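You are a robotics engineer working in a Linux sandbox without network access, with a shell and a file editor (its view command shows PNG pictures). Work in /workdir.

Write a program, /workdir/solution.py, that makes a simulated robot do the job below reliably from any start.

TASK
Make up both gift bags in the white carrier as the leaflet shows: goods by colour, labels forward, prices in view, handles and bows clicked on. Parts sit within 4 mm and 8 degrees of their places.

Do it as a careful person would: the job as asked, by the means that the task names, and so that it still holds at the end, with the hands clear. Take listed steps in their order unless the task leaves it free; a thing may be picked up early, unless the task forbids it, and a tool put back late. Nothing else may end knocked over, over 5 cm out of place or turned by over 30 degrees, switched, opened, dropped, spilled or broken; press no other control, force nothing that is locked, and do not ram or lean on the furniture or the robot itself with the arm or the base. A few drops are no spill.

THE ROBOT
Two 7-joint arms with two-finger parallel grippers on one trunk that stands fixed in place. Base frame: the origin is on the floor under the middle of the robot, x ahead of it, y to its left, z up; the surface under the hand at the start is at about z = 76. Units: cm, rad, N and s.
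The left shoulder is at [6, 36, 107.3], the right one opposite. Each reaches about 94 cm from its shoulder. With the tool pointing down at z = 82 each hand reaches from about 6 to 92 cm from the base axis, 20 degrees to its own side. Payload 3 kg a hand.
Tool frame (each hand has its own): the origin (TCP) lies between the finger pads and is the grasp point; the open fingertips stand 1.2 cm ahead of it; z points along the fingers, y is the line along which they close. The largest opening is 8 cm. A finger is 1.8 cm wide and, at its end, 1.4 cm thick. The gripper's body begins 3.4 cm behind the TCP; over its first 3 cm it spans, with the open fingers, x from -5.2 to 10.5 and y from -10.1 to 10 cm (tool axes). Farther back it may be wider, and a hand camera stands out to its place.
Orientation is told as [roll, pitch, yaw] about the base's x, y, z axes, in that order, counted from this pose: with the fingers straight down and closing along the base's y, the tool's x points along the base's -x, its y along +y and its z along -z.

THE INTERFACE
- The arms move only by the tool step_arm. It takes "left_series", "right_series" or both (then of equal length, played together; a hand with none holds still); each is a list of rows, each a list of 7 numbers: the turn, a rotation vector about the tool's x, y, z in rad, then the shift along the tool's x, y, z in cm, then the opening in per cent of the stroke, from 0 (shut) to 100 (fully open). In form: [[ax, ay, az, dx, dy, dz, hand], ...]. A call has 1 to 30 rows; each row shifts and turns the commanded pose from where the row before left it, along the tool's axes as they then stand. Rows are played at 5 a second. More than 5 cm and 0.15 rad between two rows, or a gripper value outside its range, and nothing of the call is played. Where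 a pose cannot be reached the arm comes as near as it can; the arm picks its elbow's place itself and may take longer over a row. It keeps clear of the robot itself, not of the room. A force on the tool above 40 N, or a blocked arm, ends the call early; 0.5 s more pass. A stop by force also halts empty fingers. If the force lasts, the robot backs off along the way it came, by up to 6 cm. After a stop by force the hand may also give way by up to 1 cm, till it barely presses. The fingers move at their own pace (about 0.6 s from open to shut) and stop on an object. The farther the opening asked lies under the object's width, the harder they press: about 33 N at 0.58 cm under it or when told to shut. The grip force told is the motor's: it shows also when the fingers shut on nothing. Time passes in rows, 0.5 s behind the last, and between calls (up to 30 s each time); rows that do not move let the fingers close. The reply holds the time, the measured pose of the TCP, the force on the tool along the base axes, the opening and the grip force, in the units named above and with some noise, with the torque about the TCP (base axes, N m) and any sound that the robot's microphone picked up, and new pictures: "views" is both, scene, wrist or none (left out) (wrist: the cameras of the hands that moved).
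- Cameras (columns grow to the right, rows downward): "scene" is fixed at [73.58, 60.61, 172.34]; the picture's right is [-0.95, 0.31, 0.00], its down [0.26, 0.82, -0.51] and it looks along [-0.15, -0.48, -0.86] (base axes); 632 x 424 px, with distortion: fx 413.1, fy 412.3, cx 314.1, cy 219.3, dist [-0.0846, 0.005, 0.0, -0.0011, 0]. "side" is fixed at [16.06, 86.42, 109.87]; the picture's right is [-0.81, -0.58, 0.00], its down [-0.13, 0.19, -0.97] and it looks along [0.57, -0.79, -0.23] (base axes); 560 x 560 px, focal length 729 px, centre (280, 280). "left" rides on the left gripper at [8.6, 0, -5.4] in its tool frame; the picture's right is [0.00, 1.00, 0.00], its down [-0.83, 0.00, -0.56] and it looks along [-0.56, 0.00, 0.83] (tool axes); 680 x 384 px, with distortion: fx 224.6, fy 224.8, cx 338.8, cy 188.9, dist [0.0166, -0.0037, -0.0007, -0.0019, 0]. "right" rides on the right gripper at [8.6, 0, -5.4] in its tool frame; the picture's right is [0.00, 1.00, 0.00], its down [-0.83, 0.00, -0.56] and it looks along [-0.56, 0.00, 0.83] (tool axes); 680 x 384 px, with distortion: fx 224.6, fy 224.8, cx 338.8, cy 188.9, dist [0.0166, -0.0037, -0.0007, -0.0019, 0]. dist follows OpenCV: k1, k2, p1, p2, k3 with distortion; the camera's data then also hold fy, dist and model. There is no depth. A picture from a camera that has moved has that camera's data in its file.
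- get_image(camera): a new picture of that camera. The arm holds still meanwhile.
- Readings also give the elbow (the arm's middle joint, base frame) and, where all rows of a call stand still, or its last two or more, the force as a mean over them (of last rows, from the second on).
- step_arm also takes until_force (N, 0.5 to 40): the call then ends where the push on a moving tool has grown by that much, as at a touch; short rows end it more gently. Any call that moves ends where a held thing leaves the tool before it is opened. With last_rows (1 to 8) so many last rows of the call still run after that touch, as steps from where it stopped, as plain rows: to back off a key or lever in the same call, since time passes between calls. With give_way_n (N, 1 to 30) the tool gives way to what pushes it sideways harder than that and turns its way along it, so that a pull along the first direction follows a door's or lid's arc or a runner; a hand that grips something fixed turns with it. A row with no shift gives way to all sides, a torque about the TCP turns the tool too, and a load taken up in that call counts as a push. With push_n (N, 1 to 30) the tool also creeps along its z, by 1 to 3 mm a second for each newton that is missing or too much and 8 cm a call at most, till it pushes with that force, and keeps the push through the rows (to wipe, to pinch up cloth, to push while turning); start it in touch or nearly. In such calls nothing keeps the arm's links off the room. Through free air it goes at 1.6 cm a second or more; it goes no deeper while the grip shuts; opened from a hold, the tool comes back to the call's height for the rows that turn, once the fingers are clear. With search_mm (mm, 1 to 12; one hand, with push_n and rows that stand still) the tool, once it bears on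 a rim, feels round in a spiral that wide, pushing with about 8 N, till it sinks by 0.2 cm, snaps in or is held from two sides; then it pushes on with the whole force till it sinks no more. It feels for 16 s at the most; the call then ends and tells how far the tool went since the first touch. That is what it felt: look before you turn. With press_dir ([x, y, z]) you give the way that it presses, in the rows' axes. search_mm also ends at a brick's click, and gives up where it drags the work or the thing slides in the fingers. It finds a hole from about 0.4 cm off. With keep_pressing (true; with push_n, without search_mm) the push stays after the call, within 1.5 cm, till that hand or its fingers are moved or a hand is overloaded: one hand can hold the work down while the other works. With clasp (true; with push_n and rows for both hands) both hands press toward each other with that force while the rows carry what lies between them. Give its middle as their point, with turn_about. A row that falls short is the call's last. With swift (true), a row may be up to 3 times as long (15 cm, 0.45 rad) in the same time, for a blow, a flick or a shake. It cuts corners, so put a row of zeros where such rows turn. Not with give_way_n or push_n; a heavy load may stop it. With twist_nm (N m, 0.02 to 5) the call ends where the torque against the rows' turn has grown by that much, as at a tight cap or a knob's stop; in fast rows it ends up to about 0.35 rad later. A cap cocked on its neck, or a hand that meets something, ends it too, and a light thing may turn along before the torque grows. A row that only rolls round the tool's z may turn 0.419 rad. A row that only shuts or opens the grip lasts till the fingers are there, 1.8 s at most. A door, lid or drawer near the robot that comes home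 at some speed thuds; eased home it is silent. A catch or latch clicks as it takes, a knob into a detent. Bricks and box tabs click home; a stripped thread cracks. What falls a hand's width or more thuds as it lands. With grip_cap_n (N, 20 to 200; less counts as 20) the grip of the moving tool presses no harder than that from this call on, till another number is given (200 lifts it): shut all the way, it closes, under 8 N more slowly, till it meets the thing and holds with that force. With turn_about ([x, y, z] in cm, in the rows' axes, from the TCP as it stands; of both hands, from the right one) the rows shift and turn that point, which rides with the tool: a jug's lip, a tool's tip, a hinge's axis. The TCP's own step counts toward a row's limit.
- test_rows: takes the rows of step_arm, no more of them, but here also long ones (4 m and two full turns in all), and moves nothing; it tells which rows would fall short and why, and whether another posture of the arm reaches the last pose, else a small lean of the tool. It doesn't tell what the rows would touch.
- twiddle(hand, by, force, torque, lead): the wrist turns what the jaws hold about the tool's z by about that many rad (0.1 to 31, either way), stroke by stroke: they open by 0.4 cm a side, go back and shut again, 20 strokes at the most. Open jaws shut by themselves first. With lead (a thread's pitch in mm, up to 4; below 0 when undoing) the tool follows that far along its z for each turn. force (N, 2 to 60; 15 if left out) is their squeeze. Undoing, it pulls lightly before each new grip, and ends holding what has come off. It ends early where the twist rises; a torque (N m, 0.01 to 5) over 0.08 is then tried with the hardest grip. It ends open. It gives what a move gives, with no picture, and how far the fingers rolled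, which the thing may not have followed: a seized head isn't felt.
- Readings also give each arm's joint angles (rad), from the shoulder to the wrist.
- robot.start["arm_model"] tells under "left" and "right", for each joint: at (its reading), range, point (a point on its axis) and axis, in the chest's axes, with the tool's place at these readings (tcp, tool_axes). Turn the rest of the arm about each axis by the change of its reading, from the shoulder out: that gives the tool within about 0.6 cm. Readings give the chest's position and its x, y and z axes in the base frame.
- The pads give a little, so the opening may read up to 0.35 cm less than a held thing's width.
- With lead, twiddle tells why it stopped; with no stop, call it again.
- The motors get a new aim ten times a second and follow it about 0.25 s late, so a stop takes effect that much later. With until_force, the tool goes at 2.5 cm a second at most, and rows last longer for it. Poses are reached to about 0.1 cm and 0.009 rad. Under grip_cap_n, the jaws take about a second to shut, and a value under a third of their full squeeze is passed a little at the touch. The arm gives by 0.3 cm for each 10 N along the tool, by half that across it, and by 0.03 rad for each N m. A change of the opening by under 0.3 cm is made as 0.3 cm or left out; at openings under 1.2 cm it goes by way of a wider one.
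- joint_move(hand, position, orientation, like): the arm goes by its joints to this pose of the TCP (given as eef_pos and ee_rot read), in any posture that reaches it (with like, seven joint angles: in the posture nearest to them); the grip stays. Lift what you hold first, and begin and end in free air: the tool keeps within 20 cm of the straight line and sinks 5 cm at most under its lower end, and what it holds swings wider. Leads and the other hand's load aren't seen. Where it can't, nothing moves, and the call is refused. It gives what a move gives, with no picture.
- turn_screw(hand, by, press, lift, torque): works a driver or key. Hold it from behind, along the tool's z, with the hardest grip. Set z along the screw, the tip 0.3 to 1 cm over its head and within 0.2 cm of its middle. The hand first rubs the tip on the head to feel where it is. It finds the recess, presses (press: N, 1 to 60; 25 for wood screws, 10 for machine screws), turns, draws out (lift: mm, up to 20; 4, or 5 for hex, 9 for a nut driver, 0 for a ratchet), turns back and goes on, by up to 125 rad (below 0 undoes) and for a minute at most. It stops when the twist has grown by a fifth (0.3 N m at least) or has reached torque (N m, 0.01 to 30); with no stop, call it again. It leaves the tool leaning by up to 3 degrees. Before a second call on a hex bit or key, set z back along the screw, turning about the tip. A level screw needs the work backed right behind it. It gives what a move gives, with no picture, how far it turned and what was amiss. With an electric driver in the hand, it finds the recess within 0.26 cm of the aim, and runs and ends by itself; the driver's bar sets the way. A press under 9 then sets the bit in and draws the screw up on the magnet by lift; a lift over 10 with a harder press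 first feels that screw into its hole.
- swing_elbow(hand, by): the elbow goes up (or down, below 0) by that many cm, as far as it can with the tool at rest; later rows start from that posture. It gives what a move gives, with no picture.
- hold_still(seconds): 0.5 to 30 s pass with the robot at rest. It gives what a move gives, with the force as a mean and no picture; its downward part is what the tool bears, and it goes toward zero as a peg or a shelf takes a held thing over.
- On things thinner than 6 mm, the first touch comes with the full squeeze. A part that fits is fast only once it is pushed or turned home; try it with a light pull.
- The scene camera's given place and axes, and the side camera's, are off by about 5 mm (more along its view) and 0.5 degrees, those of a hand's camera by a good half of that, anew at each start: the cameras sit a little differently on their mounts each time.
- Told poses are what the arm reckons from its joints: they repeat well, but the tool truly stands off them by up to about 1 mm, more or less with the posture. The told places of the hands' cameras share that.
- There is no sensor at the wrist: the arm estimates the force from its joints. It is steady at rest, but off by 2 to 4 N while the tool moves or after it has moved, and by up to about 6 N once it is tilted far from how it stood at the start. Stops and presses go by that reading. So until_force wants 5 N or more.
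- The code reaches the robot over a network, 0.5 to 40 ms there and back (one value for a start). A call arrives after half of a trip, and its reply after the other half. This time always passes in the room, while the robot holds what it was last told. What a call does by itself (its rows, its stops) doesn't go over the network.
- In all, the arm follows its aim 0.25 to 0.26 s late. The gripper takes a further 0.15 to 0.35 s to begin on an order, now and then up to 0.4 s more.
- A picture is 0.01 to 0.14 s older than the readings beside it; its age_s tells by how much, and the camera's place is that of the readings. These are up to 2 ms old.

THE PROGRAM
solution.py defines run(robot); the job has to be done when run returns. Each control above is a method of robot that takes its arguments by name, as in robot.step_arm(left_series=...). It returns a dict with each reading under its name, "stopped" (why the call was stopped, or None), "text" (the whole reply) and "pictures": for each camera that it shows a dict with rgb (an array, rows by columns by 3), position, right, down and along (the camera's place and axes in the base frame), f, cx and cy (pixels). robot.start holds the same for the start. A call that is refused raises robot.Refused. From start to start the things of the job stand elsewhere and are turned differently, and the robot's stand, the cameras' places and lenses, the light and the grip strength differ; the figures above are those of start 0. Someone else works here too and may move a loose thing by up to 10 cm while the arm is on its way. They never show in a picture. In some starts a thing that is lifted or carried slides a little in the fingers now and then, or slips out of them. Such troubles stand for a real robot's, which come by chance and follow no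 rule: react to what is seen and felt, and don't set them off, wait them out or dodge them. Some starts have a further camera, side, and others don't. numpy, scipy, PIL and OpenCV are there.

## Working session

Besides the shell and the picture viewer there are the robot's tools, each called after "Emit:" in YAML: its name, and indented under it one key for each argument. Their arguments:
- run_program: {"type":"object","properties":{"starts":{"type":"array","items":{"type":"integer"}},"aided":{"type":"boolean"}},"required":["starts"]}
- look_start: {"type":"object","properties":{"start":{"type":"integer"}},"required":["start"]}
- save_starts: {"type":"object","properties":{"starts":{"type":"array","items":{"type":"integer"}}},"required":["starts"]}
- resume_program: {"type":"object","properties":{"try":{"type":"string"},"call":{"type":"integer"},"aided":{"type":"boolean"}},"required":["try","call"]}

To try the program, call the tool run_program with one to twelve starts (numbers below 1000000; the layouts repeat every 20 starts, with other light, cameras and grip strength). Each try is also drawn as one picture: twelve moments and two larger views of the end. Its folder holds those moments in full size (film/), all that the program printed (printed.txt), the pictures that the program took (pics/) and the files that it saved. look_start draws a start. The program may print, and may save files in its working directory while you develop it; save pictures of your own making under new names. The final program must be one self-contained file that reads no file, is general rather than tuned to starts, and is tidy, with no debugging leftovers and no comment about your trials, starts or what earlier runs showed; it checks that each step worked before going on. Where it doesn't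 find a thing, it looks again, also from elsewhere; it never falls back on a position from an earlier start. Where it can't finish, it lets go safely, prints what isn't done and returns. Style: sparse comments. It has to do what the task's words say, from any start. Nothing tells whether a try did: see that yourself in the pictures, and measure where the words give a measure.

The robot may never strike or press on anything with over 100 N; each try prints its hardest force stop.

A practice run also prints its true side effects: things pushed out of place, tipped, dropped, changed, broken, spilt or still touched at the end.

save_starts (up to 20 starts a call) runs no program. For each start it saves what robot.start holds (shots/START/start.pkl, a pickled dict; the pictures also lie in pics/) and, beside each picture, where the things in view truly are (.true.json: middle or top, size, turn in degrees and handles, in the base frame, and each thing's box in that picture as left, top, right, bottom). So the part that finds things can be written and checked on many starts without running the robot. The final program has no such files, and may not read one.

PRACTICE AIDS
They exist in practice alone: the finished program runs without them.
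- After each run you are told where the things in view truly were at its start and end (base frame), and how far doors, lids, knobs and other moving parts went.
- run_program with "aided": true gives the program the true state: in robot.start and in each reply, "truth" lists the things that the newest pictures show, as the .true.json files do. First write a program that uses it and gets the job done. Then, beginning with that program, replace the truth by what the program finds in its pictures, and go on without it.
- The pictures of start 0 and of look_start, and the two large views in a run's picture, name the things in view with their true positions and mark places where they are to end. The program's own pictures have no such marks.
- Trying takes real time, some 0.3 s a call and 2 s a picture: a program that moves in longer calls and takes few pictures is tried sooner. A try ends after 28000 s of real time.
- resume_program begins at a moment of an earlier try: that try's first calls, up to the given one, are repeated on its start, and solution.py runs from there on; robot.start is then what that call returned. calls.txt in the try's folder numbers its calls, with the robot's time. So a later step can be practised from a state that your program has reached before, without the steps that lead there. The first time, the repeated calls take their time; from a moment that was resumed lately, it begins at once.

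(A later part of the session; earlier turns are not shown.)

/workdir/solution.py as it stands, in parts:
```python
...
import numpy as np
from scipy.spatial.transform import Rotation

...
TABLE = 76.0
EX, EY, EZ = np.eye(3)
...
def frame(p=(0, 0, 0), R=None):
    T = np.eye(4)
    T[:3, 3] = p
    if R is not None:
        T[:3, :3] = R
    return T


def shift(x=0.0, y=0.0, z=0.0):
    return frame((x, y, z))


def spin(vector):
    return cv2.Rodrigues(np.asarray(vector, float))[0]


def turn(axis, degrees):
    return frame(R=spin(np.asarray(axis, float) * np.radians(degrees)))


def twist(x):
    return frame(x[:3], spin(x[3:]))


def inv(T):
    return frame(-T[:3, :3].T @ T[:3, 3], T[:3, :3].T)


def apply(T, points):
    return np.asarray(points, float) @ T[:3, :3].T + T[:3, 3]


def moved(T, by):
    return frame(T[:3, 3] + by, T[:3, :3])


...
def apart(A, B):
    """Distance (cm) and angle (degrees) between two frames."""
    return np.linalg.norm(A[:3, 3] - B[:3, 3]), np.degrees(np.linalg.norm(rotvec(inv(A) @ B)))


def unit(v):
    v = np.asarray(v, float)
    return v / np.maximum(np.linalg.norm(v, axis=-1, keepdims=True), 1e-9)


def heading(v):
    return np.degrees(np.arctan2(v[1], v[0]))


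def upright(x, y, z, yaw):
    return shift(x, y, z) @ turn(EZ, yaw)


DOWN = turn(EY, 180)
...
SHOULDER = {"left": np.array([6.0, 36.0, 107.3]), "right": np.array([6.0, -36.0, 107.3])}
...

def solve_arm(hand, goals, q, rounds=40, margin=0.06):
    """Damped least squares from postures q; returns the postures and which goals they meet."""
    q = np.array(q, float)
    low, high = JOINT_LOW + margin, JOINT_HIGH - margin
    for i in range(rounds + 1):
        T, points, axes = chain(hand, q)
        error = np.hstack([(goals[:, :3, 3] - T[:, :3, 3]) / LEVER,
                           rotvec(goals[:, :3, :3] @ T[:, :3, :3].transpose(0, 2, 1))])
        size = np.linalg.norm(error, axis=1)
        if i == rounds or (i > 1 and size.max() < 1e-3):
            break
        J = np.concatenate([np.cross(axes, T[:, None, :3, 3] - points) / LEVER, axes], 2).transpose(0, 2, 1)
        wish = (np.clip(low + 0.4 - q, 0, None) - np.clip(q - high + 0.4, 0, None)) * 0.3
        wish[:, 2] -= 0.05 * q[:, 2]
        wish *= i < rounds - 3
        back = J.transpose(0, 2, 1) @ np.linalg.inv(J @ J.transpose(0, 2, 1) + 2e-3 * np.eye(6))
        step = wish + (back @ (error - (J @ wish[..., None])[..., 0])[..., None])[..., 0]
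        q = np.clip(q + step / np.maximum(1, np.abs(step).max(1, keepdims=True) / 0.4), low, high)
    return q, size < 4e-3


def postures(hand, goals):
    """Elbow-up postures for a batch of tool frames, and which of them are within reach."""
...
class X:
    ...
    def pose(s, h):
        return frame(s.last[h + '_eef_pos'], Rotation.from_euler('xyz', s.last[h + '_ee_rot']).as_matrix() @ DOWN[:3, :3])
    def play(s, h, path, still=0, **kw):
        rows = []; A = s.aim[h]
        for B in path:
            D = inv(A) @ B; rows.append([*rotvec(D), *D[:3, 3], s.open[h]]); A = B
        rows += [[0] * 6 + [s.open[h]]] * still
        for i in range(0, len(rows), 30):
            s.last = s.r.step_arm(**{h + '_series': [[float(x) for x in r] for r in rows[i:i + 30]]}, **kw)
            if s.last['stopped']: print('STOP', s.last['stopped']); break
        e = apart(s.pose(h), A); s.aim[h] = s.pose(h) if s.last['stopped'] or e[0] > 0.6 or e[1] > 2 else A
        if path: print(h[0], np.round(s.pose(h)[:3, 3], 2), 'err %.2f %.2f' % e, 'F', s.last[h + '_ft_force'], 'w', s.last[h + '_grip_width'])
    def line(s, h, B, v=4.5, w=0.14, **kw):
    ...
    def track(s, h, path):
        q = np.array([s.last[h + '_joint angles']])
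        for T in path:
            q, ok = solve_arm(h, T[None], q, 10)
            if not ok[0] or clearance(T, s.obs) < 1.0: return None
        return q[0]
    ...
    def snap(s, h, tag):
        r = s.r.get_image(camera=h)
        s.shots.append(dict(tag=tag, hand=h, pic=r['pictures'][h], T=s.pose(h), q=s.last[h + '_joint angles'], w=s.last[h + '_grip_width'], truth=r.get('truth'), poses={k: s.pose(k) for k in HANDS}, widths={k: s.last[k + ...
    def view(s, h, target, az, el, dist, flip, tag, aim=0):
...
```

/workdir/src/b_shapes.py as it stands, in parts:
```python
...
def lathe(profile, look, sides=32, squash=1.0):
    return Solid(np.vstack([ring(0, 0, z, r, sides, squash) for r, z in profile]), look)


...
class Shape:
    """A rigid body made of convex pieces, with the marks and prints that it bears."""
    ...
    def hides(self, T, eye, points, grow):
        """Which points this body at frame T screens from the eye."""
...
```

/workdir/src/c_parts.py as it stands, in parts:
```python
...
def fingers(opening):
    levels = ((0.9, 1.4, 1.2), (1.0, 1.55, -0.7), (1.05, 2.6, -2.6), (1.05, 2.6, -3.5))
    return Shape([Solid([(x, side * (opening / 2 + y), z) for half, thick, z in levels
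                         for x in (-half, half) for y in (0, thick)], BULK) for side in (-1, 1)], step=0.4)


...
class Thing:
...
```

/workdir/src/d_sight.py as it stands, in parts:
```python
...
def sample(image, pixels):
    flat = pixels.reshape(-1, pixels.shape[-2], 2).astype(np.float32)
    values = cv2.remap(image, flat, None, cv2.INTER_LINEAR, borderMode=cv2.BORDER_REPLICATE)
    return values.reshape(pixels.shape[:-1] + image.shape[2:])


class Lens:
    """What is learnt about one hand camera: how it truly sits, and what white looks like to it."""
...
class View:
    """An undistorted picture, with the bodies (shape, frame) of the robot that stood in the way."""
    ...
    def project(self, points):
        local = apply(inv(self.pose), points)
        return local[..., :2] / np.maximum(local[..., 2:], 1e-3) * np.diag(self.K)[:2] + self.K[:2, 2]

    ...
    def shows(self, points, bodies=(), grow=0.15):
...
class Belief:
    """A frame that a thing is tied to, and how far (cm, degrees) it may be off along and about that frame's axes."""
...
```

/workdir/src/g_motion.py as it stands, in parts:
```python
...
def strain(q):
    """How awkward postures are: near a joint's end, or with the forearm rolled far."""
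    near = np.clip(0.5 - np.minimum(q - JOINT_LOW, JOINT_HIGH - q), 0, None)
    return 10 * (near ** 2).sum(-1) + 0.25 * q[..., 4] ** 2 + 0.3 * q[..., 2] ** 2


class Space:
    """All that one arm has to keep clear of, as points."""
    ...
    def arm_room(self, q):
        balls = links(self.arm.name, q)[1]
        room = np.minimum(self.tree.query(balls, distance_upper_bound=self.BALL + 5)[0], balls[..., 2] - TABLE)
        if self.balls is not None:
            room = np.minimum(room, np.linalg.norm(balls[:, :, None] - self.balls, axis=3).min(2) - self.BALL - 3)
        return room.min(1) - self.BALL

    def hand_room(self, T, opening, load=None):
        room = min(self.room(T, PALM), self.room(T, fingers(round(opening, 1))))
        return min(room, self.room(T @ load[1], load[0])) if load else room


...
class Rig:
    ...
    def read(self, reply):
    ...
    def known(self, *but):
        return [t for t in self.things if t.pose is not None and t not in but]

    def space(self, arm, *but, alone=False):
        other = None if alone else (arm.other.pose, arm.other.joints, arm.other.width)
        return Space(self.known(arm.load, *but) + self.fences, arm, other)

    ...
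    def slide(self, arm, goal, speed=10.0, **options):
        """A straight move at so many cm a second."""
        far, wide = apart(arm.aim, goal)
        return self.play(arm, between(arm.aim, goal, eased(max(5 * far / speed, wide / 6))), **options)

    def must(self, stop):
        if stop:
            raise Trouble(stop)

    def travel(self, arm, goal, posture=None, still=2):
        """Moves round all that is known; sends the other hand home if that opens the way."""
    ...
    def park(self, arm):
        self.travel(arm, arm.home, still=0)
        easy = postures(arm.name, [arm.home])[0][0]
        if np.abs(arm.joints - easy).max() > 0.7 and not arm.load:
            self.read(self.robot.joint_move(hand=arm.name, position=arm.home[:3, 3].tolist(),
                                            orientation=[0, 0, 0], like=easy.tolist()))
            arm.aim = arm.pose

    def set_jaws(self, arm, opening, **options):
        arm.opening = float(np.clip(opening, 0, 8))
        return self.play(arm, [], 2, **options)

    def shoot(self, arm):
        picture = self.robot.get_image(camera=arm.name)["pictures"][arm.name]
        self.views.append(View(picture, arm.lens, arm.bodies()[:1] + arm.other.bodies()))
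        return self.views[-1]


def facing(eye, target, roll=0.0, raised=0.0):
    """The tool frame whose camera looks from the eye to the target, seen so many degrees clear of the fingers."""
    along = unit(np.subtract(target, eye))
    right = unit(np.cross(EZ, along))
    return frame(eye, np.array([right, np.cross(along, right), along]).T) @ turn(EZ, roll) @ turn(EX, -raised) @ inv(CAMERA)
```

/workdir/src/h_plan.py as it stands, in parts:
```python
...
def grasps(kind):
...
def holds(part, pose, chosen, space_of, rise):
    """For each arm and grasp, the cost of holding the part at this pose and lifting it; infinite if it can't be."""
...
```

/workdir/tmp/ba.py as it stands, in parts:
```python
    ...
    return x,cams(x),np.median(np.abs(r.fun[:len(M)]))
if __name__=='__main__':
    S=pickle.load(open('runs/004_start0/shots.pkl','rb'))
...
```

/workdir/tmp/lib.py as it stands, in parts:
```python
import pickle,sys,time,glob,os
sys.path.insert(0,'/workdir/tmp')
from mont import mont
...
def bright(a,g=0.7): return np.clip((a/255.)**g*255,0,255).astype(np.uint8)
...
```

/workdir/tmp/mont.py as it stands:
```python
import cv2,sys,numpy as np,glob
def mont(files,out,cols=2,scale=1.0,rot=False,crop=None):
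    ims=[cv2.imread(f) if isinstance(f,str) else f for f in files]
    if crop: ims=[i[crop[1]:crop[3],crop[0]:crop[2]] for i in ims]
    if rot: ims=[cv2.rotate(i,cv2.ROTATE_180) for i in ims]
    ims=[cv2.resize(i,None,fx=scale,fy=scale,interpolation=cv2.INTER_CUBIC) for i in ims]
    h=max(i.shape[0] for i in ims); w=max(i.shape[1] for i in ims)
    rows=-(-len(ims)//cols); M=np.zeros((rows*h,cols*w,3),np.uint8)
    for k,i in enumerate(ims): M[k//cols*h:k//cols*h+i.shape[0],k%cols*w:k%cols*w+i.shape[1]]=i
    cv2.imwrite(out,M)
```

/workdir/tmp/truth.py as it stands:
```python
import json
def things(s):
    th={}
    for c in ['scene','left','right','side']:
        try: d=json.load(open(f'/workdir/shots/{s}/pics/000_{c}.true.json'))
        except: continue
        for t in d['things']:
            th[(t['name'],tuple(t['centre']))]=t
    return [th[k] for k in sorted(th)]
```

```bash
cd /workdir && df -h . | tail -1 && cat > src/e_calib.py <<'E'


# ---------------------------------------------------------------- calibrating a hand camera on the scene itself

def features(view):
    grey = cv2.createCLAHE(2, (6, 4)).apply(cv2.cvtColor(view.raw, cv2.COLOR_RGB2GRAY))
    keys, marks = cv2.SIFT_create(1200, contrastThreshold=0.02, enable_precise_upscale=True).detectAndCompute(grey, None)
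    if len(keys) < 10:
        return np.zeros((0, 3)), np.zeros((0, 128))
    rays = view.rays(np.array([k.pt for k in keys]))
    free = view.shows(apply(view.pose, 60 * rays), grow=0.3)
    return rays[free], np.sqrt(marks / marks.sum(1, keepdims=True))[free]


def skew(A, B, a, b):
    """By how many pixels paired rays of two cameras miss each other."""
    a, b = np.einsum("nij,nj->ni", A[:, :3, :3], a), np.einsum("nij,nj->ni", B[:, :3, :3], b)
    base = unit(B[:, :3, 3] - A[:, :3, 3])
    across, other = np.cross(base, a), np.cross(base, b)
    return 224 * (across * b).sum(1) / np.sqrt((across ** 2).sum(1) + (other ** 2).sum(1) + 1e-6)


def calibrate(arms, views):
    """Finds how the cameras sit on the hands, and their white, from views of the resting scene."""
    found, told = [features(v) for v in views], np.array([v.told for v in views])
    which, pairs = np.array([int(v.lens is arms[1].lens) for v in views]), []
    for i, j in itertools.combinations(range(len(views)), 2):
        if min(len(found[i][0]), len(found[j][0])) < 10 or apart(told[i], told[j])[0] < 2:
            continue
        alike = found[i][1] @ found[j][1].T
        best, gaps = alike.argmax(1), np.sqrt(np.maximum(2 - 2 * np.partition(alike, -2, 1)[:, -2:], 0))
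        sure = np.nonzero((gaps[:, 1] < 0.8 * gaps[:, 0]) & (alike.argmax(0)[best] == np.arange(len(best))))[0]
        a, b = found[i][0][sure], found[j][0][best[sure]]
        near = np.abs(skew(told[[i] * len(a)], told[[j] * len(a)], a, b)) < 8
        if near.sum() >= 8 and near.mean() > 0.4:
            pairs.append(np.c_[np.tile((i, j), (near.sum(), 1)), a[near], b[near]])
    pairs = np.vstack(pairs)
    first, second, spread = pairs[:, 0].astype(int), pairs[:, 1].astype(int), np.tile([0.3] * 3 + [0.005] * 3, 2)

    def misses(x):
        cameras = told @ np.array([twist(x[:6]), twist(x[6:])])[which]
        return np.r_[skew(cameras[first], cameras[second], pairs[:, 2:5], pairs[:, 5:]), 0.3 * x / spread]

    x = np.zeros(12)
    for scale in (2, 0.4):
        x = least_squares(misses, x, loss="cauchy", f_scale=scale, x_scale=spread).x
    cloth = np.array([(a, b, TABLE) for a in range(60, 90) for b in range(-50, 50, 2)], float)
    for arm, fix in zip(arms, x.reshape(2, 6)):
        arm.lens.fix = twist(fix)
        colours = np.vstack([sample(v.raw, v.project(cloth)[None])[0][v.shows(cloth)] for v in views if v.lens is arm.lens])
        level = colours.min(1)
        arm.lens.white = np.median(colours[level >= np.percentile(level, 65)], 0).astype(np.float32)
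E
cat > src/i_look.py <<'E'


# ---------------------------------------------------------------- choosing where to look from

# Eye, target and roll of the left camera's first round of the table; the right one's is its mirror image.
ROUND = [((44, 52, 104), (72, 32, 78), 0), ((62, 46, 113), (70, 36, 76), 0), ((41, 26, 97), (75, 28, 80), 0),
         ((66, 22, 114), (72, 29, 76), 30), ((47, 4, 103), (72, 26, 79), 0), ((62, 8, 112), (71, 8, 76), 0),
         ((46, 16, 100), (70, -6, 78), 0), ((56, 34, 116), (70, 14, 78), -50)]


@lru_cache(None)
def stations(distance):
    """Tool frames round a target at the origin, and the directions of their cameras from it."""
    frames, toward = [], []
    for azimuth, elevation in itertools.product(range(0, 360, 15), (8, 22, 36, 52, 70)):
        way = (turn(EZ, azimuth) @ turn(EY, -elevation))[:3, 0]
        for scale, roll, raised in itertools.product((1, 1.35), (0, 180), (0, 18)):
            frames.append(facing(way * distance * scale, (0, 0, 0), roll, raised))
            toward.append(way * scale)
    return np.array(frames), np.array(toward)


def viewpoint(rig, arm, points, subjects, wish, distance, space):
    """A free tool frame and posture from which the camera sees the points; the wish rates directions to the eye."""
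    frames, toward = stations(distance)
    cost = wish(unit(toward)) + 2 * (np.linalg.norm(toward, axis=1) - 1)
    frames = shift(*points.mean(0)) @ frames
    wrists = frames[:, :3, 3] - 20.7 * frames[:, :3, 2]
    cost[(np.linalg.norm(wrists - SHOULDER[arm.name], axis=1) > 79) | (frames[:, 2, 2] > 0.2)] = np.inf
    index = np.argsort(cost)[:min(260, np.isfinite(cost).sum())]
    if not len(index):
        return None
    q, ok = postures(arm.name, frames[index])
    cost = cost[index] + strain(q) + 0.12 * np.linalg.norm(q - arm.joints, axis=1)
    cost[~ok | (space.arm_room(q) < 2)] = np.inf
    bodies = [(t.shape, t.pose) for t in rig.known(*subjects)] + arm.other.bodies()
    best = (np.inf, None)
    for i in np.argsort(cost):
        T = frames[index[i]]
        if cost[i] >= best[0]:
            break
        if space.hand_room(T, 8) > 1.5:
            eye = T @ CAMERA
            local, hidden = apply(inv(eye), points), np.zeros(len(points), bool)
            for shape, pose in (*bodies, (fingers(8), T)):
                hidden |= shape.hides(pose, eye[:3, 3], points, 0.2)
            hidden |= (np.abs(local[:, :2]) > local[:, 2:] * (1.4, 0.75)).any(1)
            if hidden.mean() < 0.7 and cost[i] + 5 * hidden.mean() < best[0]:
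                best = cost[i] + 5 * hidden.mean(), (T, q[i])
    return best[1]


def toward(direction, weight=3.0):
    return lambda ways: weight * (1 - ways @ unit(direction))


def dots(thing, low=-np.inf, high=np.inf):
    """A few points spread over a thing, between two heights of its own."""
    skin = thing.shape.skin
    skin = skin[(skin[:, 2] >= low) & (skin[:, 2] <= high)]
    return apply(thing.pose, skin[::max(1, len(skin) // 40)])


def clutter(leaflet):
    """The crowded ends of the table, which the leaflet stands among."""
    zones = [((86, 100), (-24, 20), (0, 33)), ((79, 88), (-28, -19), (0, 12)), ((78, 92), (5, 30), (0, 32)),
             ((70, 80), (7, 22), (0, 9)), ((-40, -21), (3, 20), (0, 32))]
    return Thing("clutter", None, leaflet.pose, Shape([box(*zone) for zone in zones], step=2.5))
E
cat > src/x_dev.py <<'E'


# ================================================================ development only
import pickle, time, sys, traceback
np.set_printoptions(precision=2, suppress=True, linewidth=200)
NAMES = {'gift tote': 'tote', 'rose pouf': 'pouf', 'shower gel': 'gel', 'body mist': 'mist', 'tote handle': 'handle', 'clip bow': 'bow', 'price flag': 'flag', 'bag carrier': 'carrier'}
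def p6(T): return np.r_[T[:3, 3], Rotation.from_matrix(T[:3, :3]).as_euler('xyz', degrees=True)]
def from_truth(ts):
    out = []
    for t in ts:
        k = [v for n, v in NAMES.items() if n in t['name']]
        if not k: continue
        k = k[0]; c = {'purple': 'purple', 'violet': 'purple', 'orange': 'orange', 'citrus': 'orange'}.get(t['name'].split()[0])
        out.append(Thing(k, c, upright(*t['centre'], t['yaw']) @ turn(EX, t['tilt'] if k != 'flag' else -t['tilt']) @ shift(0, 0, -t['size'][2] / 2)))
    return out
LOG = []
TAG = ['']
def _shoot(self, arm):
    r = self.robot.get_image(camera=arm.name); pic = r['pictures'][arm.name]
    self.views.append(View(pic, arm.lens, arm.bodies()[:1] + arm.other.bodies())); v = self.views[-1]
    v.id = len(LOG); v.truth = r.get('truth')
    LOG.append(dict(tag=TAG[0], hand=arm.name, pic={k: x for k, x in pic.items() if k != 'rgb'}, png=cv2.imencode('.png', pic['rgb'])[1], lens=arm.lens, truth=r.get('truth'), time=self.reply['time'],
                    poses={a.name: a.pose for a in self.arms}, widths={a.name: a.width for a in self.arms}, things=[(t.kind, t.colour, t.pose) for t in self.known()]))
    return v
Rig.shoot = _shoot
def dump():
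    pickle.dump([dict(s, lens=(s['lens'].fix, s['lens'].white)) for s in LOG], open('log.pkl', 'wb'))
def say(rig, arm, what):
    e = p6(inv(arm.aim) @ arm.pose)
    print('%6.1f %s %s pos' % (rig.reply['time'], arm.name[0], what), arm.pose[:3, 3], 'err', e, 'F', arm.force, 'w', arm.width, rig.reply['stopped'] or '', [l for l in rig.reply['text'].split('\n') if 'sound' in l.lower() or 'heard' in l.lower()])
E
cat > src/e5.py <<'E'
SEAT={'flag':shift(4.375,-4.3,4),'pouf':shift(-1.9,-2.5,3),'gel':shift(-2.7,2.7,.3),'mist':shift(3.65,2.7,.3),'handle':shift(0,0,5.5),'bow':shift(0,0,20.8)}
def survey(rig):
    rig.fences=[Thing('f',None,np.eye(4),Shape([box((52,110),(-80,70),(76,97.5)),box((80,110),(-80,70),(76,109))],step=2.5))]
    for arm in rig.arms:
        rig.must(rig.slide(arm,moved(arm.aim,(0,0,max(0,113-arm.aim[2,3]))),20))
    for arm in rig.arms: rig.park(arm)
    for arm in rig.arms:
        m=np.array([1,arm.side,1])
        for eye,target,roll in ROUND:
            try: rig.travel(arm,facing(eye*m,target*m,roll*arm.side))
            except Trouble as e: print('survey',e); continue
            say(rig,arm,'survey'); TAG[0]='survey'; rig.shoot(arm)
        rig.park(arm)
    calibrate(rig.arms,rig.views)
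    for a in rig.arms: print(p6(a.lens.fix),a.lens.white)
def look(rig,arm,th,wish,d=16,pts=None,extra=()):
    r=viewpoint(rig,arm,dots(th) if pts is None else pts,[th,*extra],wish,d,rig.space(arm))
    if r is None: print('no view'); return None
    rig.travel(arm,*r); return rig.shoot(arm)
def run(robot):
    try: go(robot)
    except Exception: traceback.print_exc(file=sys.stdout)
    dump()
def go(robot):
    rig=Rig(robot); survey(rig)
    seen={}
    for v in rig.views:
        for t in v.truth: seen[t['name'],tuple(t['centre'])]=t
    rig.things=from_truth(seen.values()); leaf=Thing('leaflet',None,upright(83.4,20,76,-90)); rig.things.append(leaf); rig.fences=[clutter(leaf)]
    for f,c in zip(sorted([t for t in rig.things if t.kind=='flag'],key=lambda t:t.pose[0,3]),('orange','purple')): f.name=c+' flag'
    by={t.name:t for t in rig.things}
    by['purple bow'].pose=frame([60.35,-17.036,77.247],spin([-1.156,-0.932,1.055]))@shift(0,0.6,0)
    for n in ('carrier','orange tote','purple tote','orange handle','purple handle'):
        b=Belief(by[n],by[n].pose,[.5,.5,.1,.3,.3,3]); fit([b],rig.views,rig.known(by[n]),6); print(n,p6(inv(by[n].pose)@b.pose),b.score); by[n].pose=b.pose
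    L,R=rig.arms
    # label and bow captures: the right hand turns the thing in front of the left camera
    for n in ('purple gel','orange mist','orange gel','purple mist','orange bow'):
        p=by[n]; g=grasps(p.kind); home=p.pose
        A=holds(p,p.pose,[np.zeros(len(g.cost),bool),g.seats],[rig.space(a,p,alone=True) for a in rig.arms],4)
        i=A[1].argmin(); T=p.pose@g.frames[i]; print(n,A[1,i],p6(T))
        R.opening=8; rig.travel(R,T@shift(0,0,-6)); TAG[0]=n+' pre'; rig.shoot(R); rig.set_jaws(R,g.opening[i])
        rig.slide(R,T,5,until_force=7); say(rig,R,'at'); rig.set_jaws(R,0); say(rig,R,'grip')
        R.load,R.grip=p,inv(R.pose)@p.pose; grip=R.grip
        rig.slide(R,moved(T,(0,0,4)),6)
        z={'gel':92,'mist':90,'bow':101}[p.kind]; mid={'gel':7,'mist':8,'bow':3.5}[p.kind]
        base=heading((DOWN@grip)[:3,0]); first=True
        for yaw in (range(-135,181,45) if p.kind!='bow' else range(-140,161,20)):
            P=upright(46,-6,z,base+yaw); tool=P@inv(grip)
            if not postures('right',[tool])[1][0]: print('skip',yaw); continue
            rig.travel(R,tool)
            if first:
                c=apply(P,(0,0,mid)); d=14 if p.kind!='bow' else 14
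                rig.travel(L,facing(c+(0,d,-1 if p.kind!='bow' else -4),c,180,-3 )if p.kind=='bow' and 0 else viewpoint(rig,L,dots(p,0,13),[p],toward((0,1,0),20),d,Space(rig.known(p)+[Thing('f',None,tool,Shape([lathe([(11.5,-3.4),(11.5,-12)],BULK)],step=1.5))],L))[0]); first=False
            TAG[0]=n+' turn'; rig.shoot(L)
        TAG[0]=n+' own'; rig.shoot(R); say(rig,R,'held')
        if p.kind=='bow':
            for tilt in (45,90):
                for yaw in (-60,-20,20,60,100):
                    P=shift(46,-6,z+3.5)@turn(EX,tilt)@turn(EZ,base+yaw)@shift(0,0,-3.5); tool=P@inv(grip)
                    if not postures('right',[tool])[1][0]: print('skip',tilt,yaw); continue
                    try: rig.travel(R,tool); TAG[0]=n+' tilt'; rig.shoot(L)
                    except Trouble as e: print(e)
        rig.park(L)
        rig.travel(R,moved(T,(0,0,4))); rig.slide(R,moved(T,(0,0,.8)),6); rig.slide(R,moved(T,(0,0,-.3)),2,until_force=6); say(rig,R,'down')
        R.load=None; rig.set_jaws(R,g.opening[i]); rig.slide(R,R.aim@shift(0,0,-6))
    rig.park(R)
    for n in ('purple pouf',):
        for az,el in ((180,20),(225,30),(270,25),(300,40),(135,35),(180,55),(90,60),(0,70)):
            TAG[0]=n; look(rig,L,by[n],toward((turn(EZ,az)@turn(EY,-el))[:3,0],20),13)
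    for az,el in ((180,25),(210,25),(235,20)):
        TAG[0]='flag'; look(rig,L,by['orange flag'],toward((turn(EZ,az)@turn(EY,-el))[:3,0],20),11,dots(by['orange flag'],4))
E
cat > build.sh <<'E'
#!/bin/bash
# build.sh            -> final solution.py ; build.sh dev FILE... -> with dev helpers
cd /workdir
if [ "$1" = dev ]; then shift; cat src/[a-m]_*.py src/x_dev.py "$@" > solution.py; else cat src/[a-m]_*.py > solution.py; fi
python -c "import ast;ast.parse(open('/workdir/solution.py').read())" && wc -l solution.py
E
chmod +x build.sh
cat > tmp/fake.py <<'E'
# kinematic stand-in for the robot, to shake out errors offline
import pickle,sys,numpy as np
sys.path.insert(0,'/workdir/tmp')
class Fake:
    class Refused(Exception): pass
    def __init__(s,G,start):
        s.G=G; s.start=pickle.load(open(f'/workdir/shots/{start}/start.pkl','rb')); s.r=dict(s.start); s.r['stopped']=None; s.n=0; s.rows=0
        from truth import things; s.truth=things(start)
        s.T={h:G['frame'](s.r[h+'_eef_pos'],G['Rotation'].from_euler('xyz',s.r[h+'_ee_rot']).as_matrix()@G['DOWN'][:3,:3]) for h in G['HANDS']}
    def put(s,h):
        G=s.G; q,ok=G['solve_arm'](h,s.T[h][None],np.array([s.r[h+'_joint angles']]),8,0.0)
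        if not ok[0]: print('  (fake: row short)',h)
        s.r[h+'_joint angles']=q[0]; s.r[h+'_eef_pos']=s.T[h][:3,3]; s.r[h+'_ee_rot']=G['Rotation'].from_matrix(s.T[h][:3,:3]@G['DOWN'][:3,:3].T).as_euler('xyz')
    def step_arm(s,**kw):
        s.n+=1
        for h in s.G['HANDS']:
            for r in kw.get(h+'_series',[]):
                assert np.linalg.norm(r[:3])<=.15 and np.linalg.norm(r[3:6])<=5 and 0<=r[6]<=100,r
                s.T[h]=s.T[h]@s.G['twist'](np.r_[r[3:6],r[:3]]); s.put(h); s.r[h+'_grip_width']=r[6]*.08; s.r['time']+=.2
        s.r['time']+=.5
        return dict(s.r)
    def joint_move(s,hand,position,orientation,like):
        print('  (fake: joint_move)'); s.T[hand]=s.G['frame'](position,s.G['DOWN'][:3,:3]); s.r[hand+'_joint angles']=like; s.put(hand); return dict(s.r)
    def get_image(s,camera):
        p=dict(s.start['pictures'][camera]); C=s.T[camera]@s.G['CAMERA']; p.update(position=C[:3,3],right=C[:3,0],down=C[:3,1],along=C[:3,2])
        return dict(pictures={camera:p},truth=s.truth)
if __name__=='__main__':
    import os,time; G={}; exec(compile(open('/workdir/solution.py').read(),'/workdir/solution.py','exec'),G); G['calibrate']=lambda *a:None
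    os.chdir('/tmp'); f=Fake(G,int(sys.argv[1])); t=time.time(); G['run'](f); print('calls',f.n,'time',f.r['time'],'cpu',time.time()-t)
E
./build.sh dev src/e5.py && python tmp/fake.py 0 2>&1 | cut -c1-170 | tail -70
```

```text
/dev/vda        252G  1.8G   80G   3% /
1046 solution.py
   9.7 l survey pos [ 52.04  46.26 101.63] err [ 0. -0.  0.  0.  0.  0.] F [0. 0. 0.] w 8.0  []
  12.0 l survey pos [ 66.3   40.62 105.54] err [-0.  0. -0.  0.  0.  0.] F [0. 0. 0.] w 8.0  []
  15.9 l survey pos [51.12 26.6  96.48] err [-0. -0.  0.  0.  0. -0.] F [0. 0. 0.] w 8.0  []
  19.4 l survey pos [ 71.2   24.94 105.79] err [-0. -0. -0.  0.  0.  0.] F [0. 0. 0.] w 8.0  []
  22.7 l survey pos [ 54.45  10.56 100.86] err [-0. -0. -0. -0.  0.  0.] F [0. 0. 0.] w 8.0  []
  26.4 l survey pos [ 68.2    8.   103.96] err [-0. -0. -0. -0.  0.  0.] F [0. 0. 0.] w 8.0  []
  30.1 l survey pos [53.36  9.25 98.16] err [-0. -0. -0.  0.  0.  0.] F [0. 0. 0.] w 8.0  []
  33.2 l survey pos [ 62.7   29.86 109.58] err [ 0. -0. -0. -0.  0.  0.] F [0. 0. 0.] w 8.0  []
  37.6 r survey pos [ 52.04 -46.26 101.63] err [0. 0. 0. 0. 0. 0.] F [0. 0. 0.] w 8.0  []
  39.9 r survey pos [ 66.3  -40.62 105.54] err [-0. -0. -0.  0.  0.  0.] F [0. 0. 0.] w 8.0  []
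  43.8 r survey pos [ 51.12 -26.6   96.48] err [-0.  0.  0.  0. -0.  0.] F [0. 0. 0.] w 8.0  []
  47.3 r survey pos [ 71.2  -24.94 105.79] err [-0.  0. -0.  0. -0.  0.] F [0. 0. 0.] w 8.0  []
  50.8 r survey pos [ 54.45 -10.56 100.86] err [-0.  0. -0.  0. -0.  0.] F [0. 0. 0.] w 8.0  []
  54.5 r survey pos [ 68.2   -8.   103.96] err [ 0.  0. -0. -0. -0.  0.] F [0. 0. 0.] w 8.0  []
  58.0 r survey pos [53.36 -9.25 98.16] err [-0.  0. -0.  0. -0.  0.] F [0. 0. 0.] w 8.0  []
  61.1 r survey pos [ 62.7  -29.86 109.58] err [ 0.  0. -0. -0. -0.  0.] F [0. 0. 0.] w 8.0  []
[0. 0. 0. 0. 0. 0.] [200. 180. 160.]
[0. 0. 0. 0. 0. 0.] [200. 180. 160.]
carrier [-0.02  0.03 -0.08 -0.46  0.36  0.17] 0.329678825017523
orange tote [-0.01  0.29 -0.02  0.09 -0.03  0.41] 0.061909192716474916
purple tote [ 0.19 -0.15  0.06 -0.15 -0.01 -2.14] 0.04030912141383058
orange handle [-0.38 -0.67 -0.26  0.4  -0.21 -2.2 ] 0.04267696826759917
purple handle [-0.16 -0.79  0.01  0.11  0.07  0.09] 0.040531912928964436
purple gel 0.3445884307629496 [  61.8  -42.9   92.2 -180.     0.  -120. ]
  69.1 r at pos [ 61.8 -42.9  92.2] err [ 0.  0. -0. -0. -0.  0.] F [0. 0. 0.] w 5.84  []
  70.0 r grip pos [ 61.8 -42.9  92.2] err [ 0.  0. -0. -0. -0.  0.] F [0. 0. 0.] w 0.0  []
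skip -90
  84.2 r held pos [ 46.   -6.  107.4] err [-0. -0. -0.  0.  0.  0.] F [0. 0. 0.] w 0.0  []
  99.1 r down pos [ 61.8 -42.9  91.9] err [ 0.  0. -0. -0. -0.  0.] F [0. 0. 0.] w 0.0  []
orange mist 0.31666666666666665 [  59.8  -33.9   94.3 -180.     0.  -128. ]
 106.8 r at pos [ 59.8 -33.9  94.3] err [ 0.  0. -0. -0. -0.  0.] F [0. 0. 0.] w 5.300000000000002  []
 107.7 r grip pos [ 59.8 -33.9  94.3] err [ 0.  0. -0. -0. -0.  0.] F [0. 0. 0.] w 0.0  []
skip -90
 120.0 r held pos [ 46.   -6.  107.5] err [-0. -0. -0.  0.  0.  0.] F [0. 0. 0.] w 0.0  []
 133.0 r down pos [ 59.8 -33.9  94. ] err [ 0.  0. -0. -0. -0.  0.] F [0. 0. 0.] w 0.0  []
orange gel 0.31666666666666665 [  74.1  -43.1   92.2 -180.     0.  -167. ]
 140.7 r at pos [ 74.1 -43.1  92.2] err [ 0.  0. -0. -0. -0.  0.] F [0. 0. 0.] w 5.84  []
 141.6 r grip pos [ 74.1 -43.1  92.2] err [ 0.  0. -0. -0. -0.  0.] F [0. 0. 0.] w 0.0  []
skip -90
 156.0 r held pos [ 46.   -6.  107.4] err [-0. -0. -0.  0.  0.  0.] F [0. 0. 0.] w 0.0  []
 171.1 r down pos [ 74.1 -43.1  91.9] err [ 0.  0. -0. -0. -0.  0.] F [0. 0. 0.] w 0.0  []
purple mist 0.406921941987449 [  86.1  -17.3   93.5 -180.    15.  -161. ]
 179.0 r at pos [ 86.1 -17.3  93.5] err [-0.  0. -0. -0. -0.  0.] F [0. 0. 0.] w 5.300000000000002  []
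 179.9 r grip pos [ 86.1 -17.3  93.5] err [-0.  0. -0. -0. -0.  0.] F [0. 0. 0.] w 0.0  []
skip -90
 193.7 r held pos [ 46.   -6.  107.5] err [-0. -0. -0.  0.  0.  0.] F [0. 0. 0.] w 0.0  []
 208.2 r down pos [ 86.1 -17.3  93.2] err [-0.  0. -0. -0. -0.  0.] F [0. 0. 0.] w 0.0  []
orange bow 1.253687912973392 [ 70.   -24.85  82.78 180.   -30.   -90.  ]
 218.5 r at pos [ 70.   -24.85  82.78] err [ 0.  0. -0. -0. -0.  0.] F [0. 0. 0.] w 5.4  []
 219.4 r grip pos [ 70.   -24.85  82.78] err [ 0.  0. -0. -0. -0.  0.] F [0. 0. 0.] w 0.0  []
  (fake: row short) right
  (fake: row short) right
 266.1 r held pos [ 45.58  -5.85 106.38] err [ 0. -0. -0.  0. -0.  0.] F [0. 0. 0.] w 0.0  []
 310.5 r down pos [ 70.   -24.85  82.48] err [ 0.  0. -0. -0. -0.  0.] F [0. 0. 0.] w 0.0  []
calls 137 time 369.09999999998996 cpu 8.044548511505127
```

```bash
cd /workdir && sed -i 's/i=A\[1\].argmin(); T=p.pose/i=(A[1]+20*g.cost).argmin(); T=p.pose/' src/e5.py && ./build.sh dev src/e5.py && python tmp/fake.py 0 2>&1 | cut -c1-150 | tail -9
```

```text
1046 solution.py
 208.2 r down pos [ 86.1 -17.3  93.2] err [-0.  0. -0. -0. -0.  0.] F [0. 0. 0.] w 0.0  []
orange bow 1.253687912973392 [ 70.   -24.85  82.78 180.   -30.   -90.  ]
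 218.5 r at pos [ 70.   -24.85  82.78] err [ 0.  0. -0. -0. -0.  0.] F [0. 0. 0.] w 5.4  []
 219.4 r grip pos [ 70.   -24.85  82.78] err [ 0.  0. -0. -0. -0.  0.] F [0. 0. 0.] w 0.0  []
  (fake: row short) right
  (fake: row short) right
 266.1 r held pos [ 45.58  -5.85 106.38] err [ 0. -0. -0.  0. -0.  0.] F [0. 0. 0.] w 0.0  []
 310.5 r down pos [ 70.   -24.85  82.48] err [ 0.  0. -0. -0. -0.  0.] F [0. 0. 0.] w 0.0  []
calls 137 time 369.09999999998996 cpu 8.051854848861694
```

Emit:
run_program:
  starts: [0]
  aided: true

```text
start 0: the program ran to its end; ended at 470 s after 249 calls; force stops 0; side effects: none; picture: runs/007_start0/film.png
truly, at the start (base frame, cm): white bag carrier middle [72.5, -0.7, 77.2], turned -87.0 degrees; purple gift tote middle [77.4, 37.7, 81.5], turned -90.0 degrees; violet shower gel middle [61.8, -42.9, 85.3], turned -90.0 degrees; violet body mist middle [86.1, -17.3, 85.7], turned 94.0 degrees; purple rose pouf middle [61.1, 22.7, 81.4], turned -90.0 degrees; price flag middle [75.7, 22.0, 81.5], turned -90.0 degrees; orange gift tote middle [62.9, 43.7, 81.5], turned -76.0 degrees; citrus shower gel middle [74.1, -43.1, 85.3], turned -137.0 degrees; citrus body mist middle [59.8, -33.9, 86.5], turned -38.0 degrees; orange rose pouf middle [68.7, 22.7, 81.4], turned -90.0 degrees; price flag middle [81.2, 22.0, 81.5], turned -90.0 degrees; purple tote handle middle [79.8, -33.5, 85.0], turned -90.0 degrees; purple clip bow middle [56.9, -16.1, 77.3], turned -105.0 degrees; orange tote handle middle [85.3, -33.5, 85.0], turned -90.0 degrees; orange clip bow middle [70.0, -25.3, 80.9], turned -90.0 degrees; bag board middle [70.5, 31.5, 77.5], turned -90.0 degrees
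truly, at the end (base frame, cm): white bag carrier middle [72.5, -0.7, 77.2], turned -87.0 degrees; purple gift tote middle [77.4, 37.7, 81.5], turned -90.0 degrees; violet shower gel middle [62.0, -43.0, 85.3], turned -89.0 degrees; violet body mist middle [86.1, -17.4, 85.7], turned 95.0 degrees; purple rose pouf middle [61.1, 22.7, 81.4], turned -90.0 degrees; price flag middle [75.7, 22.0, 81.5], turned -90.0 degrees; orange gift tote middle [62.9, 43.7, 81.5], turned -76.0 degrees; citrus shower gel middle [74.3, -43.1, 85.3], turned -137.0 degrees; citrus body mist middle [59.8, -33.8, 86.5], turned -38.0 degrees; orange rose pouf middle [68.7, 22.7, 81.4], turned -90.0 degrees; price flag middle [81.2, 22.0, 81.5], turned -90.0 degrees; purple tote handle middle [79.9, -33.6, 85.0], turned -90.0 degrees; purple clip bow middle [56.9, -16.1, 77.3], turned -105.0 degrees; orange tote handle middle [85.4, -33.6, 85.0], turned -90.0 degrees; orange clip bow middle [70.1, -25.0, 80.9], turned -89.0 degrees; gift bag leaflet middle [89.2, 20.0, 90.8], turned -90.0 degrees
666666665 [  74.1  -43.1   92.2  180.     0.  -137. ]
 193.5 r at pos [ 74.06 -43.08  92.11] err [ 0.02  0.04  0.09 -0.11 -0.11  0.03] F [-1.   2.3 -0.4] w 5.8  []
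 195.3 r grip pos [ 74.07 -43.06  92.11] err [-0.01  0.05  0.09 -0.   -0.    0.03] F [-0.6  3.7 -1. ] w 3.53  []
skip -90
 231.2 r held pos [ 46.13  -5.94 107.26] err [ 0.14 -0.11  0.05  0.   -0.11  0.09] F [-0.7  1.9 -3.2] w 3.53  []
 244.4 r down pos [ 74.21 -43.05  92.13] err [0. 0. 0. 0. 0. 0.] F [-1.2  2.9 -1.6] w 3.53 stopped in row 4 (right hand): the force on the tool changed by as much as was asked; the commanded pose now lies on the row's line, as far along as the tool got []
purple mist 0.406921941987449 [  86.1  -17.3   93.5 -180.    15.  -161. ]
 254.1 r at pos [ 86.26 -17.32  93.41] err [-0.12 -0.07  0.12  0.2  -0.01  0.09] F [0.1 2.6 1.3] w 5.29  []
 255.7 r grip pos [ 86.26 -17.31  93.43] err [-0.12 -0.06  0.11  0.2  -0.01  0.09] F [-0.4  2.4  1.2] w 3.1  []
skip -90
 292.0 r held pos [ 46.09  -5.79 107.53] err [ 0.21 -0.15 -0.16 -0.04 -0.17  0.5 ] F [ 0.3  0.6 -3.7] w 3.1  []
 304.7 r down pos [ 86.22 -17.35  93.44] err [-0.16 -0.09 -0.21  0.01  0.1   0.03] F [-0.3  0.6  2.5] w 3.1  []
orange bow 1.189570150155541 [ 70.   -24.85  82.78 180.   -30.   -90.  ]
 317.5 r at pos [ 70.07 -24.86  82.85] err [ 0.04 -0.07 -0.06 -0.05  0.2   0.29] F [-0.9  2.6  0. ] w 5.4  []
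 318.8 r grip pos [ 70.07 -24.85  82.87] err [ 0.05 -0.07 -0.08 -0.05  0.2   0.29] F [-1.   3.1  0.4] w 3.29  []
 367.2 r held pos [ 45.8   -5.64 106.56] err [ 0.17 -0.2  -0.01 -0.35 -0.   -0.09] F [-2.1  2.2 -0.4] w 3.26  []
 412.2 r down pos [ 70.05 -24.78  83.78] err [0. 0. 0. 0. 0. 0.] F [-1.3  2.8  0.4] w 3.2 stopped in row 3 (right hand): the force on the tool changed by as much as was asked; the commanded pose now lies on the row's line, as far along as the tool got []
Traceback (most recent call last):
  File "solution.py", line 996, in run
    try: go(robot)
         ~~^^^^^^^
  File "solution.py", line 1046, in go
    TAG[0]='flag'; look(rig,L,by['orange flag'],toward((turn(EZ,az)@turn(EY,-el))[:3,0],20),11,dots(by['orange flag'],4))
                   ~~~~^^^^^^^^^^^^^^^^^^^^^^^^^^^^^^^^^^^^^^^^^^^^^^^^^^^^^^^^^^^^^^^^^^^^^^^^^^^^^^^^^^^^^^^^^^^^^^^^^^
  File "solution.py", line 994, in look
    rig.travel(arm,*r); return rig.shoot(arm)
    ~~~~~~~~~~^^^^^^^^
  File "solution.py", line 758, in travel
    raise Trouble(f"no free way for the {arm.name} hand")
<run_path>.Trouble: no free way for the left hand
```

```bash
cd /workdir
head -42 runs/007_start0/printed.txt | cut -c1-150; cat >> tmp/lib.py <<'E'
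def load(run):
    run=glob.glob('/workdir/runs/%03d_*'%run)[0] if isinstance(run,int) else run
    V=[]; lenses={}
    for k,s in enumerate(pickle.load(open(run+'/log.pkl','rb'))):
        h=s['hand']; o='left' if h=='right' else 'right'
        if h not in lenses: lenses[h]=Lens(); lenses[h].fix,lenses[h].white=s['lens']
        sc=[(fingers(round(s['widths'][h],1)),s['poses'][h]),(fingers(round(s['widths'][o],1)),s['poses'][o]),(PALM,s['poses'][o])]
        v=View(dict(s['pic'],rgb=cv2.imdecode(s['png'],1)),lenses[h],sc); v.tag,v.id,v.hand,v.log=s['tag'],k,h,s; del s['png']
        v.things=[Thing(*t) for t in s['things'] if t[0] in SHAPES]; V.append(v)
    return V
def upr(v,txt=True):
    a=bright(v.raw[...,::-1]).copy()
    if v.pose[2,1]>-0.05: a=cv2.rotate(a,cv2.ROTATE_180)
    if txt: cv2.putText(a,f"{v.id} {v.hand[0]} {v.tag}",(10,20),0,0.7,(0,255,0),2)
    return a
def get(v,name): return [t for t in v.things if t.name==name][0]
E
cat > tmp/t1.py <<'E'
exec(open('tmp/lib.py').read())
V=load(7)
print([(v.id,v.tag) for v in V if v.id==0 or V[v.id-1].tag!=v.tag])
mont([upr(v) for v in V[:16]],'tmp/a.png',4,0.7)
E
python tmp/t1.py
```

```text
   9.9 l survey pos [ 52.    46.3  101.65] err [ 0.04  0.01 -0.03 -0.    0.03 -0.01] F [1.6 0.3 0. ] w 7.99  []
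  12.3 l survey pos [ 66.3   40.63 105.56] err [ 0.01  0.   -0.02  0.1  -0.4   0.05] F [ 1.7 -1.9 -0.1] w 7.99  []
  16.0 l survey pos [51.1  26.63 96.47] err [ 0.03  0.04 -0.    0.08 -0.02 -0.06] F [ 0.1 -1.6  0.6] w 7.99  []
  20.0 l survey pos [ 71.17  24.97 105.78] err [ 0.01  0.04  0.02  0.18 -0.14  0.06] F [ 1.1 -0.8 -0.3] w 7.99  []
  23.4 l survey pos [ 54.42  10.63 100.9 ] err [-0.04  0.08 -0.03  0.01 -0.05  0.04] F [ 1.1 -2.3  0.6] w 7.99  []
  27.1 l survey pos [ 68.15   8.09 103.94] err [ 0.04  0.09  0.03  0.29 -0.13 -0.  ] F [-0.9 -1.3  0.7] w 7.99  []
  30.9 l survey pos [53.26  9.27 98.17] err [ 0.08 -0.06 -0.04 -0.04  0.08 -0.1 ] F [ 3.5 -2.4  0.6] w 7.99  []
  34.0 l survey pos [ 62.63  29.91 109.59] err [ 0.08  0.03 -0.    0.05 -0.14  0.07] F [ 1.  -0.7 -0.7] w 7.99  []
  38.5 r survey pos [ 52.   -46.28 101.71] err [ 0.01  0.   -0.09  0.12  0.26  0.01] F [-1.6  1.3  0.3] w 7.99  []
  40.9 r survey pos [ 66.29 -40.6  105.49] err [-0.02  0.02  0.04 -0.2  -0.17  0.11] F [-1.5  1.7 -0.9] w 7.99  []
  44.6 r survey pos [ 51.09 -26.55  96.49] err [ 0.03  0.04 -0.03 -0.02  0.21 -0.04] F [-1.4  0.6  1.2] w 7.99  []
  48.4 r survey pos [ 71.17 -24.98 105.79] err [ 0.01 -0.05  0.01 -0.05  0.05  0.02] F [-0.2  0.7  0.2] w 7.99  []
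  51.8 r survey pos [ 54.45 -10.58 100.86] err [-0.01 -0.02  0.    0.26  0.12  0.07] F [-2.1  1.4  1.1] w 7.99  []
  55.5 r survey pos [ 68.19  -8.01 103.91] err [-0.01 -0.01  0.05  0.27  0.1  -0.11] F [-0.1  2.6  2. ] w 7.99  []
  59.1 r survey pos [53.33 -9.33 98.14] err [ 0.08 -0.04 -0.01 -0.14  0.08 -0.06] F [-1.2  2.3  1.1] w 7.99  []
  62.3 r survey pos [ 62.74 -29.91 109.6 ] err [-0.03 -0.04 -0.04 -0.2   0.05  0.2 ] F [0.2 1.9 1.5] w 7.99  []
[-0.17  0.23 -0.34 -0.06 -0.17 -0.13] [175. 148. 125.]
[-0.06  0.09  0.12 -0.24  0.14 -0.08] [173. 158. 138.]
carrier [-0.07  0.12  0.02  0.24 -0.05  0.04] 0.9238127639564643
orange tote [-0.07  0.02  0.08 -0.34 -0.02  0.59] 0.5182846469426499
purple tote [-0.11  0.03  0.09 -0.07 -0.03  0.07] 0.6148111628012747
orange handle [-0.1   0.01  0.01 -0.16  0.26 -0.13] 0.5811076367102206
purple handle [-0.05  0.07 -0.01 -0.07  0.02 -0.14] 0.6295045140092232
purple gel 0.3445884307629496 [  61.8  -42.9   92.2 -180.     0.  -120. ]
  74.9 r at pos [ 61.8  -42.87  92.2 ] err [-0.03  0.02  0.   -0.11 -0.11  0.24] F [-0.6  2.1 -0.3] w 5.8  []
  76.2 r grip pos [ 61.8  -42.87  92.2 ] err [-0.03  0.02  0.   -0.11 -0.11  0.24] F [-0.7  2.   0. ] w 3.62  []
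skip -90
 112.9 r held pos [ 46.07  -6.16 107.38] err [ 0.1   0.14  0.02 -0.06 -0.23 -0.21] F [-0.5  2.2 -2.2] w 3.6  []
 126.3 r down pos [ 62.03 -43.03  92.23] err [0. 0. 0. 0. 0. 0.] F [-1.5  1.5 -1.2] w 3.6 stopped in row 4 (right hand): the force on the tool changed
orange mist 0.31666666666666665 [  59.8  -33.9   94.3 -180.     0.  -128. ]
 136.0 r at pos [ 59.83 -33.85  94.19] err [-0.06  0.01  0.11  0.23  0.11 -0.2 ] F [-0.8  3.   0.4] w 5.29  []
 137.3 r grip pos [ 59.83 -33.85  94.2 ] err [-0.06  0.01  0.1   0.29  0.11 -0.2 ] F [-0.8  3.1  0.7] w 3.13  []
skip -90
 172.2 r held pos [ 45.97  -5.8  107.32] err [ 0.03 -0.21  0.08 -0.17 -0.23  0.09] F [ 1.   1.1 -1.5] w 3.13  []
 184.2 r down pos [ 59.82 -33.77  94.18] err [0. 0. 0. 0. 0. 0.] F [ 0.3  2.1 -2.3] w 3.13 stopped in row 4 (right hand): the force on the tool change
orange gel 0.31666666666666665 [  74.1  -43.1   92.2  180.     0.  -137. ]
 193.5 r at pos [ 74.06 -43.08  92.11] err [ 0.02  0.04  0.09 -0.11 -0.11  0.03] F [-1.   2.3 -0.4] w 5.8  []
 195.3 r grip pos [ 74.07 -43.06  92.11] err [-0.01  0.05  0.09 -0.   -0.    0.03] F [-0.6  3.7 -1. ] w 3.53  []
skip -90
 231.2 r held pos [ 46.13  -5.94 107.26] err [ 0.14 -0.11  0.05  0.   -0.11  0.09] F [-0.7  1.9 -3.2] w 3.53  []
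 244.4 r down pos [ 74.21 -43.05  92.13] err [0. 0. 0. 0. 0. 0.] F [-1.2  2.9 -1.6] w 3.53 stopped in row 4 (right hand): the force on the tool change
purple mist 0.406921941987449 [  86.1  -17.3   93.5 -180.    15.  -161. ]
[(0, 'survey'), (16, 'purple gel pre'), (17, 'purple gel turn'), (24, 'purple gel own'), (25, 'orange mist pre'), (26, 'orange mist turn'), (33, 'orange mist own'), (34, 'orange gel pre'), (35, 'orange gel turn'), (42, 'orange gel own'), (43, 'purple mist pre'), (44, 'purple mist turn'), (51, 'purple mist own'), (52, 'orange bow pre'), (53, 'orange bow turn'), (69, 'orange bow own'), (70, 'orange bow tilt'), (80, 'purple pouf'), (88, 'flag')]
```

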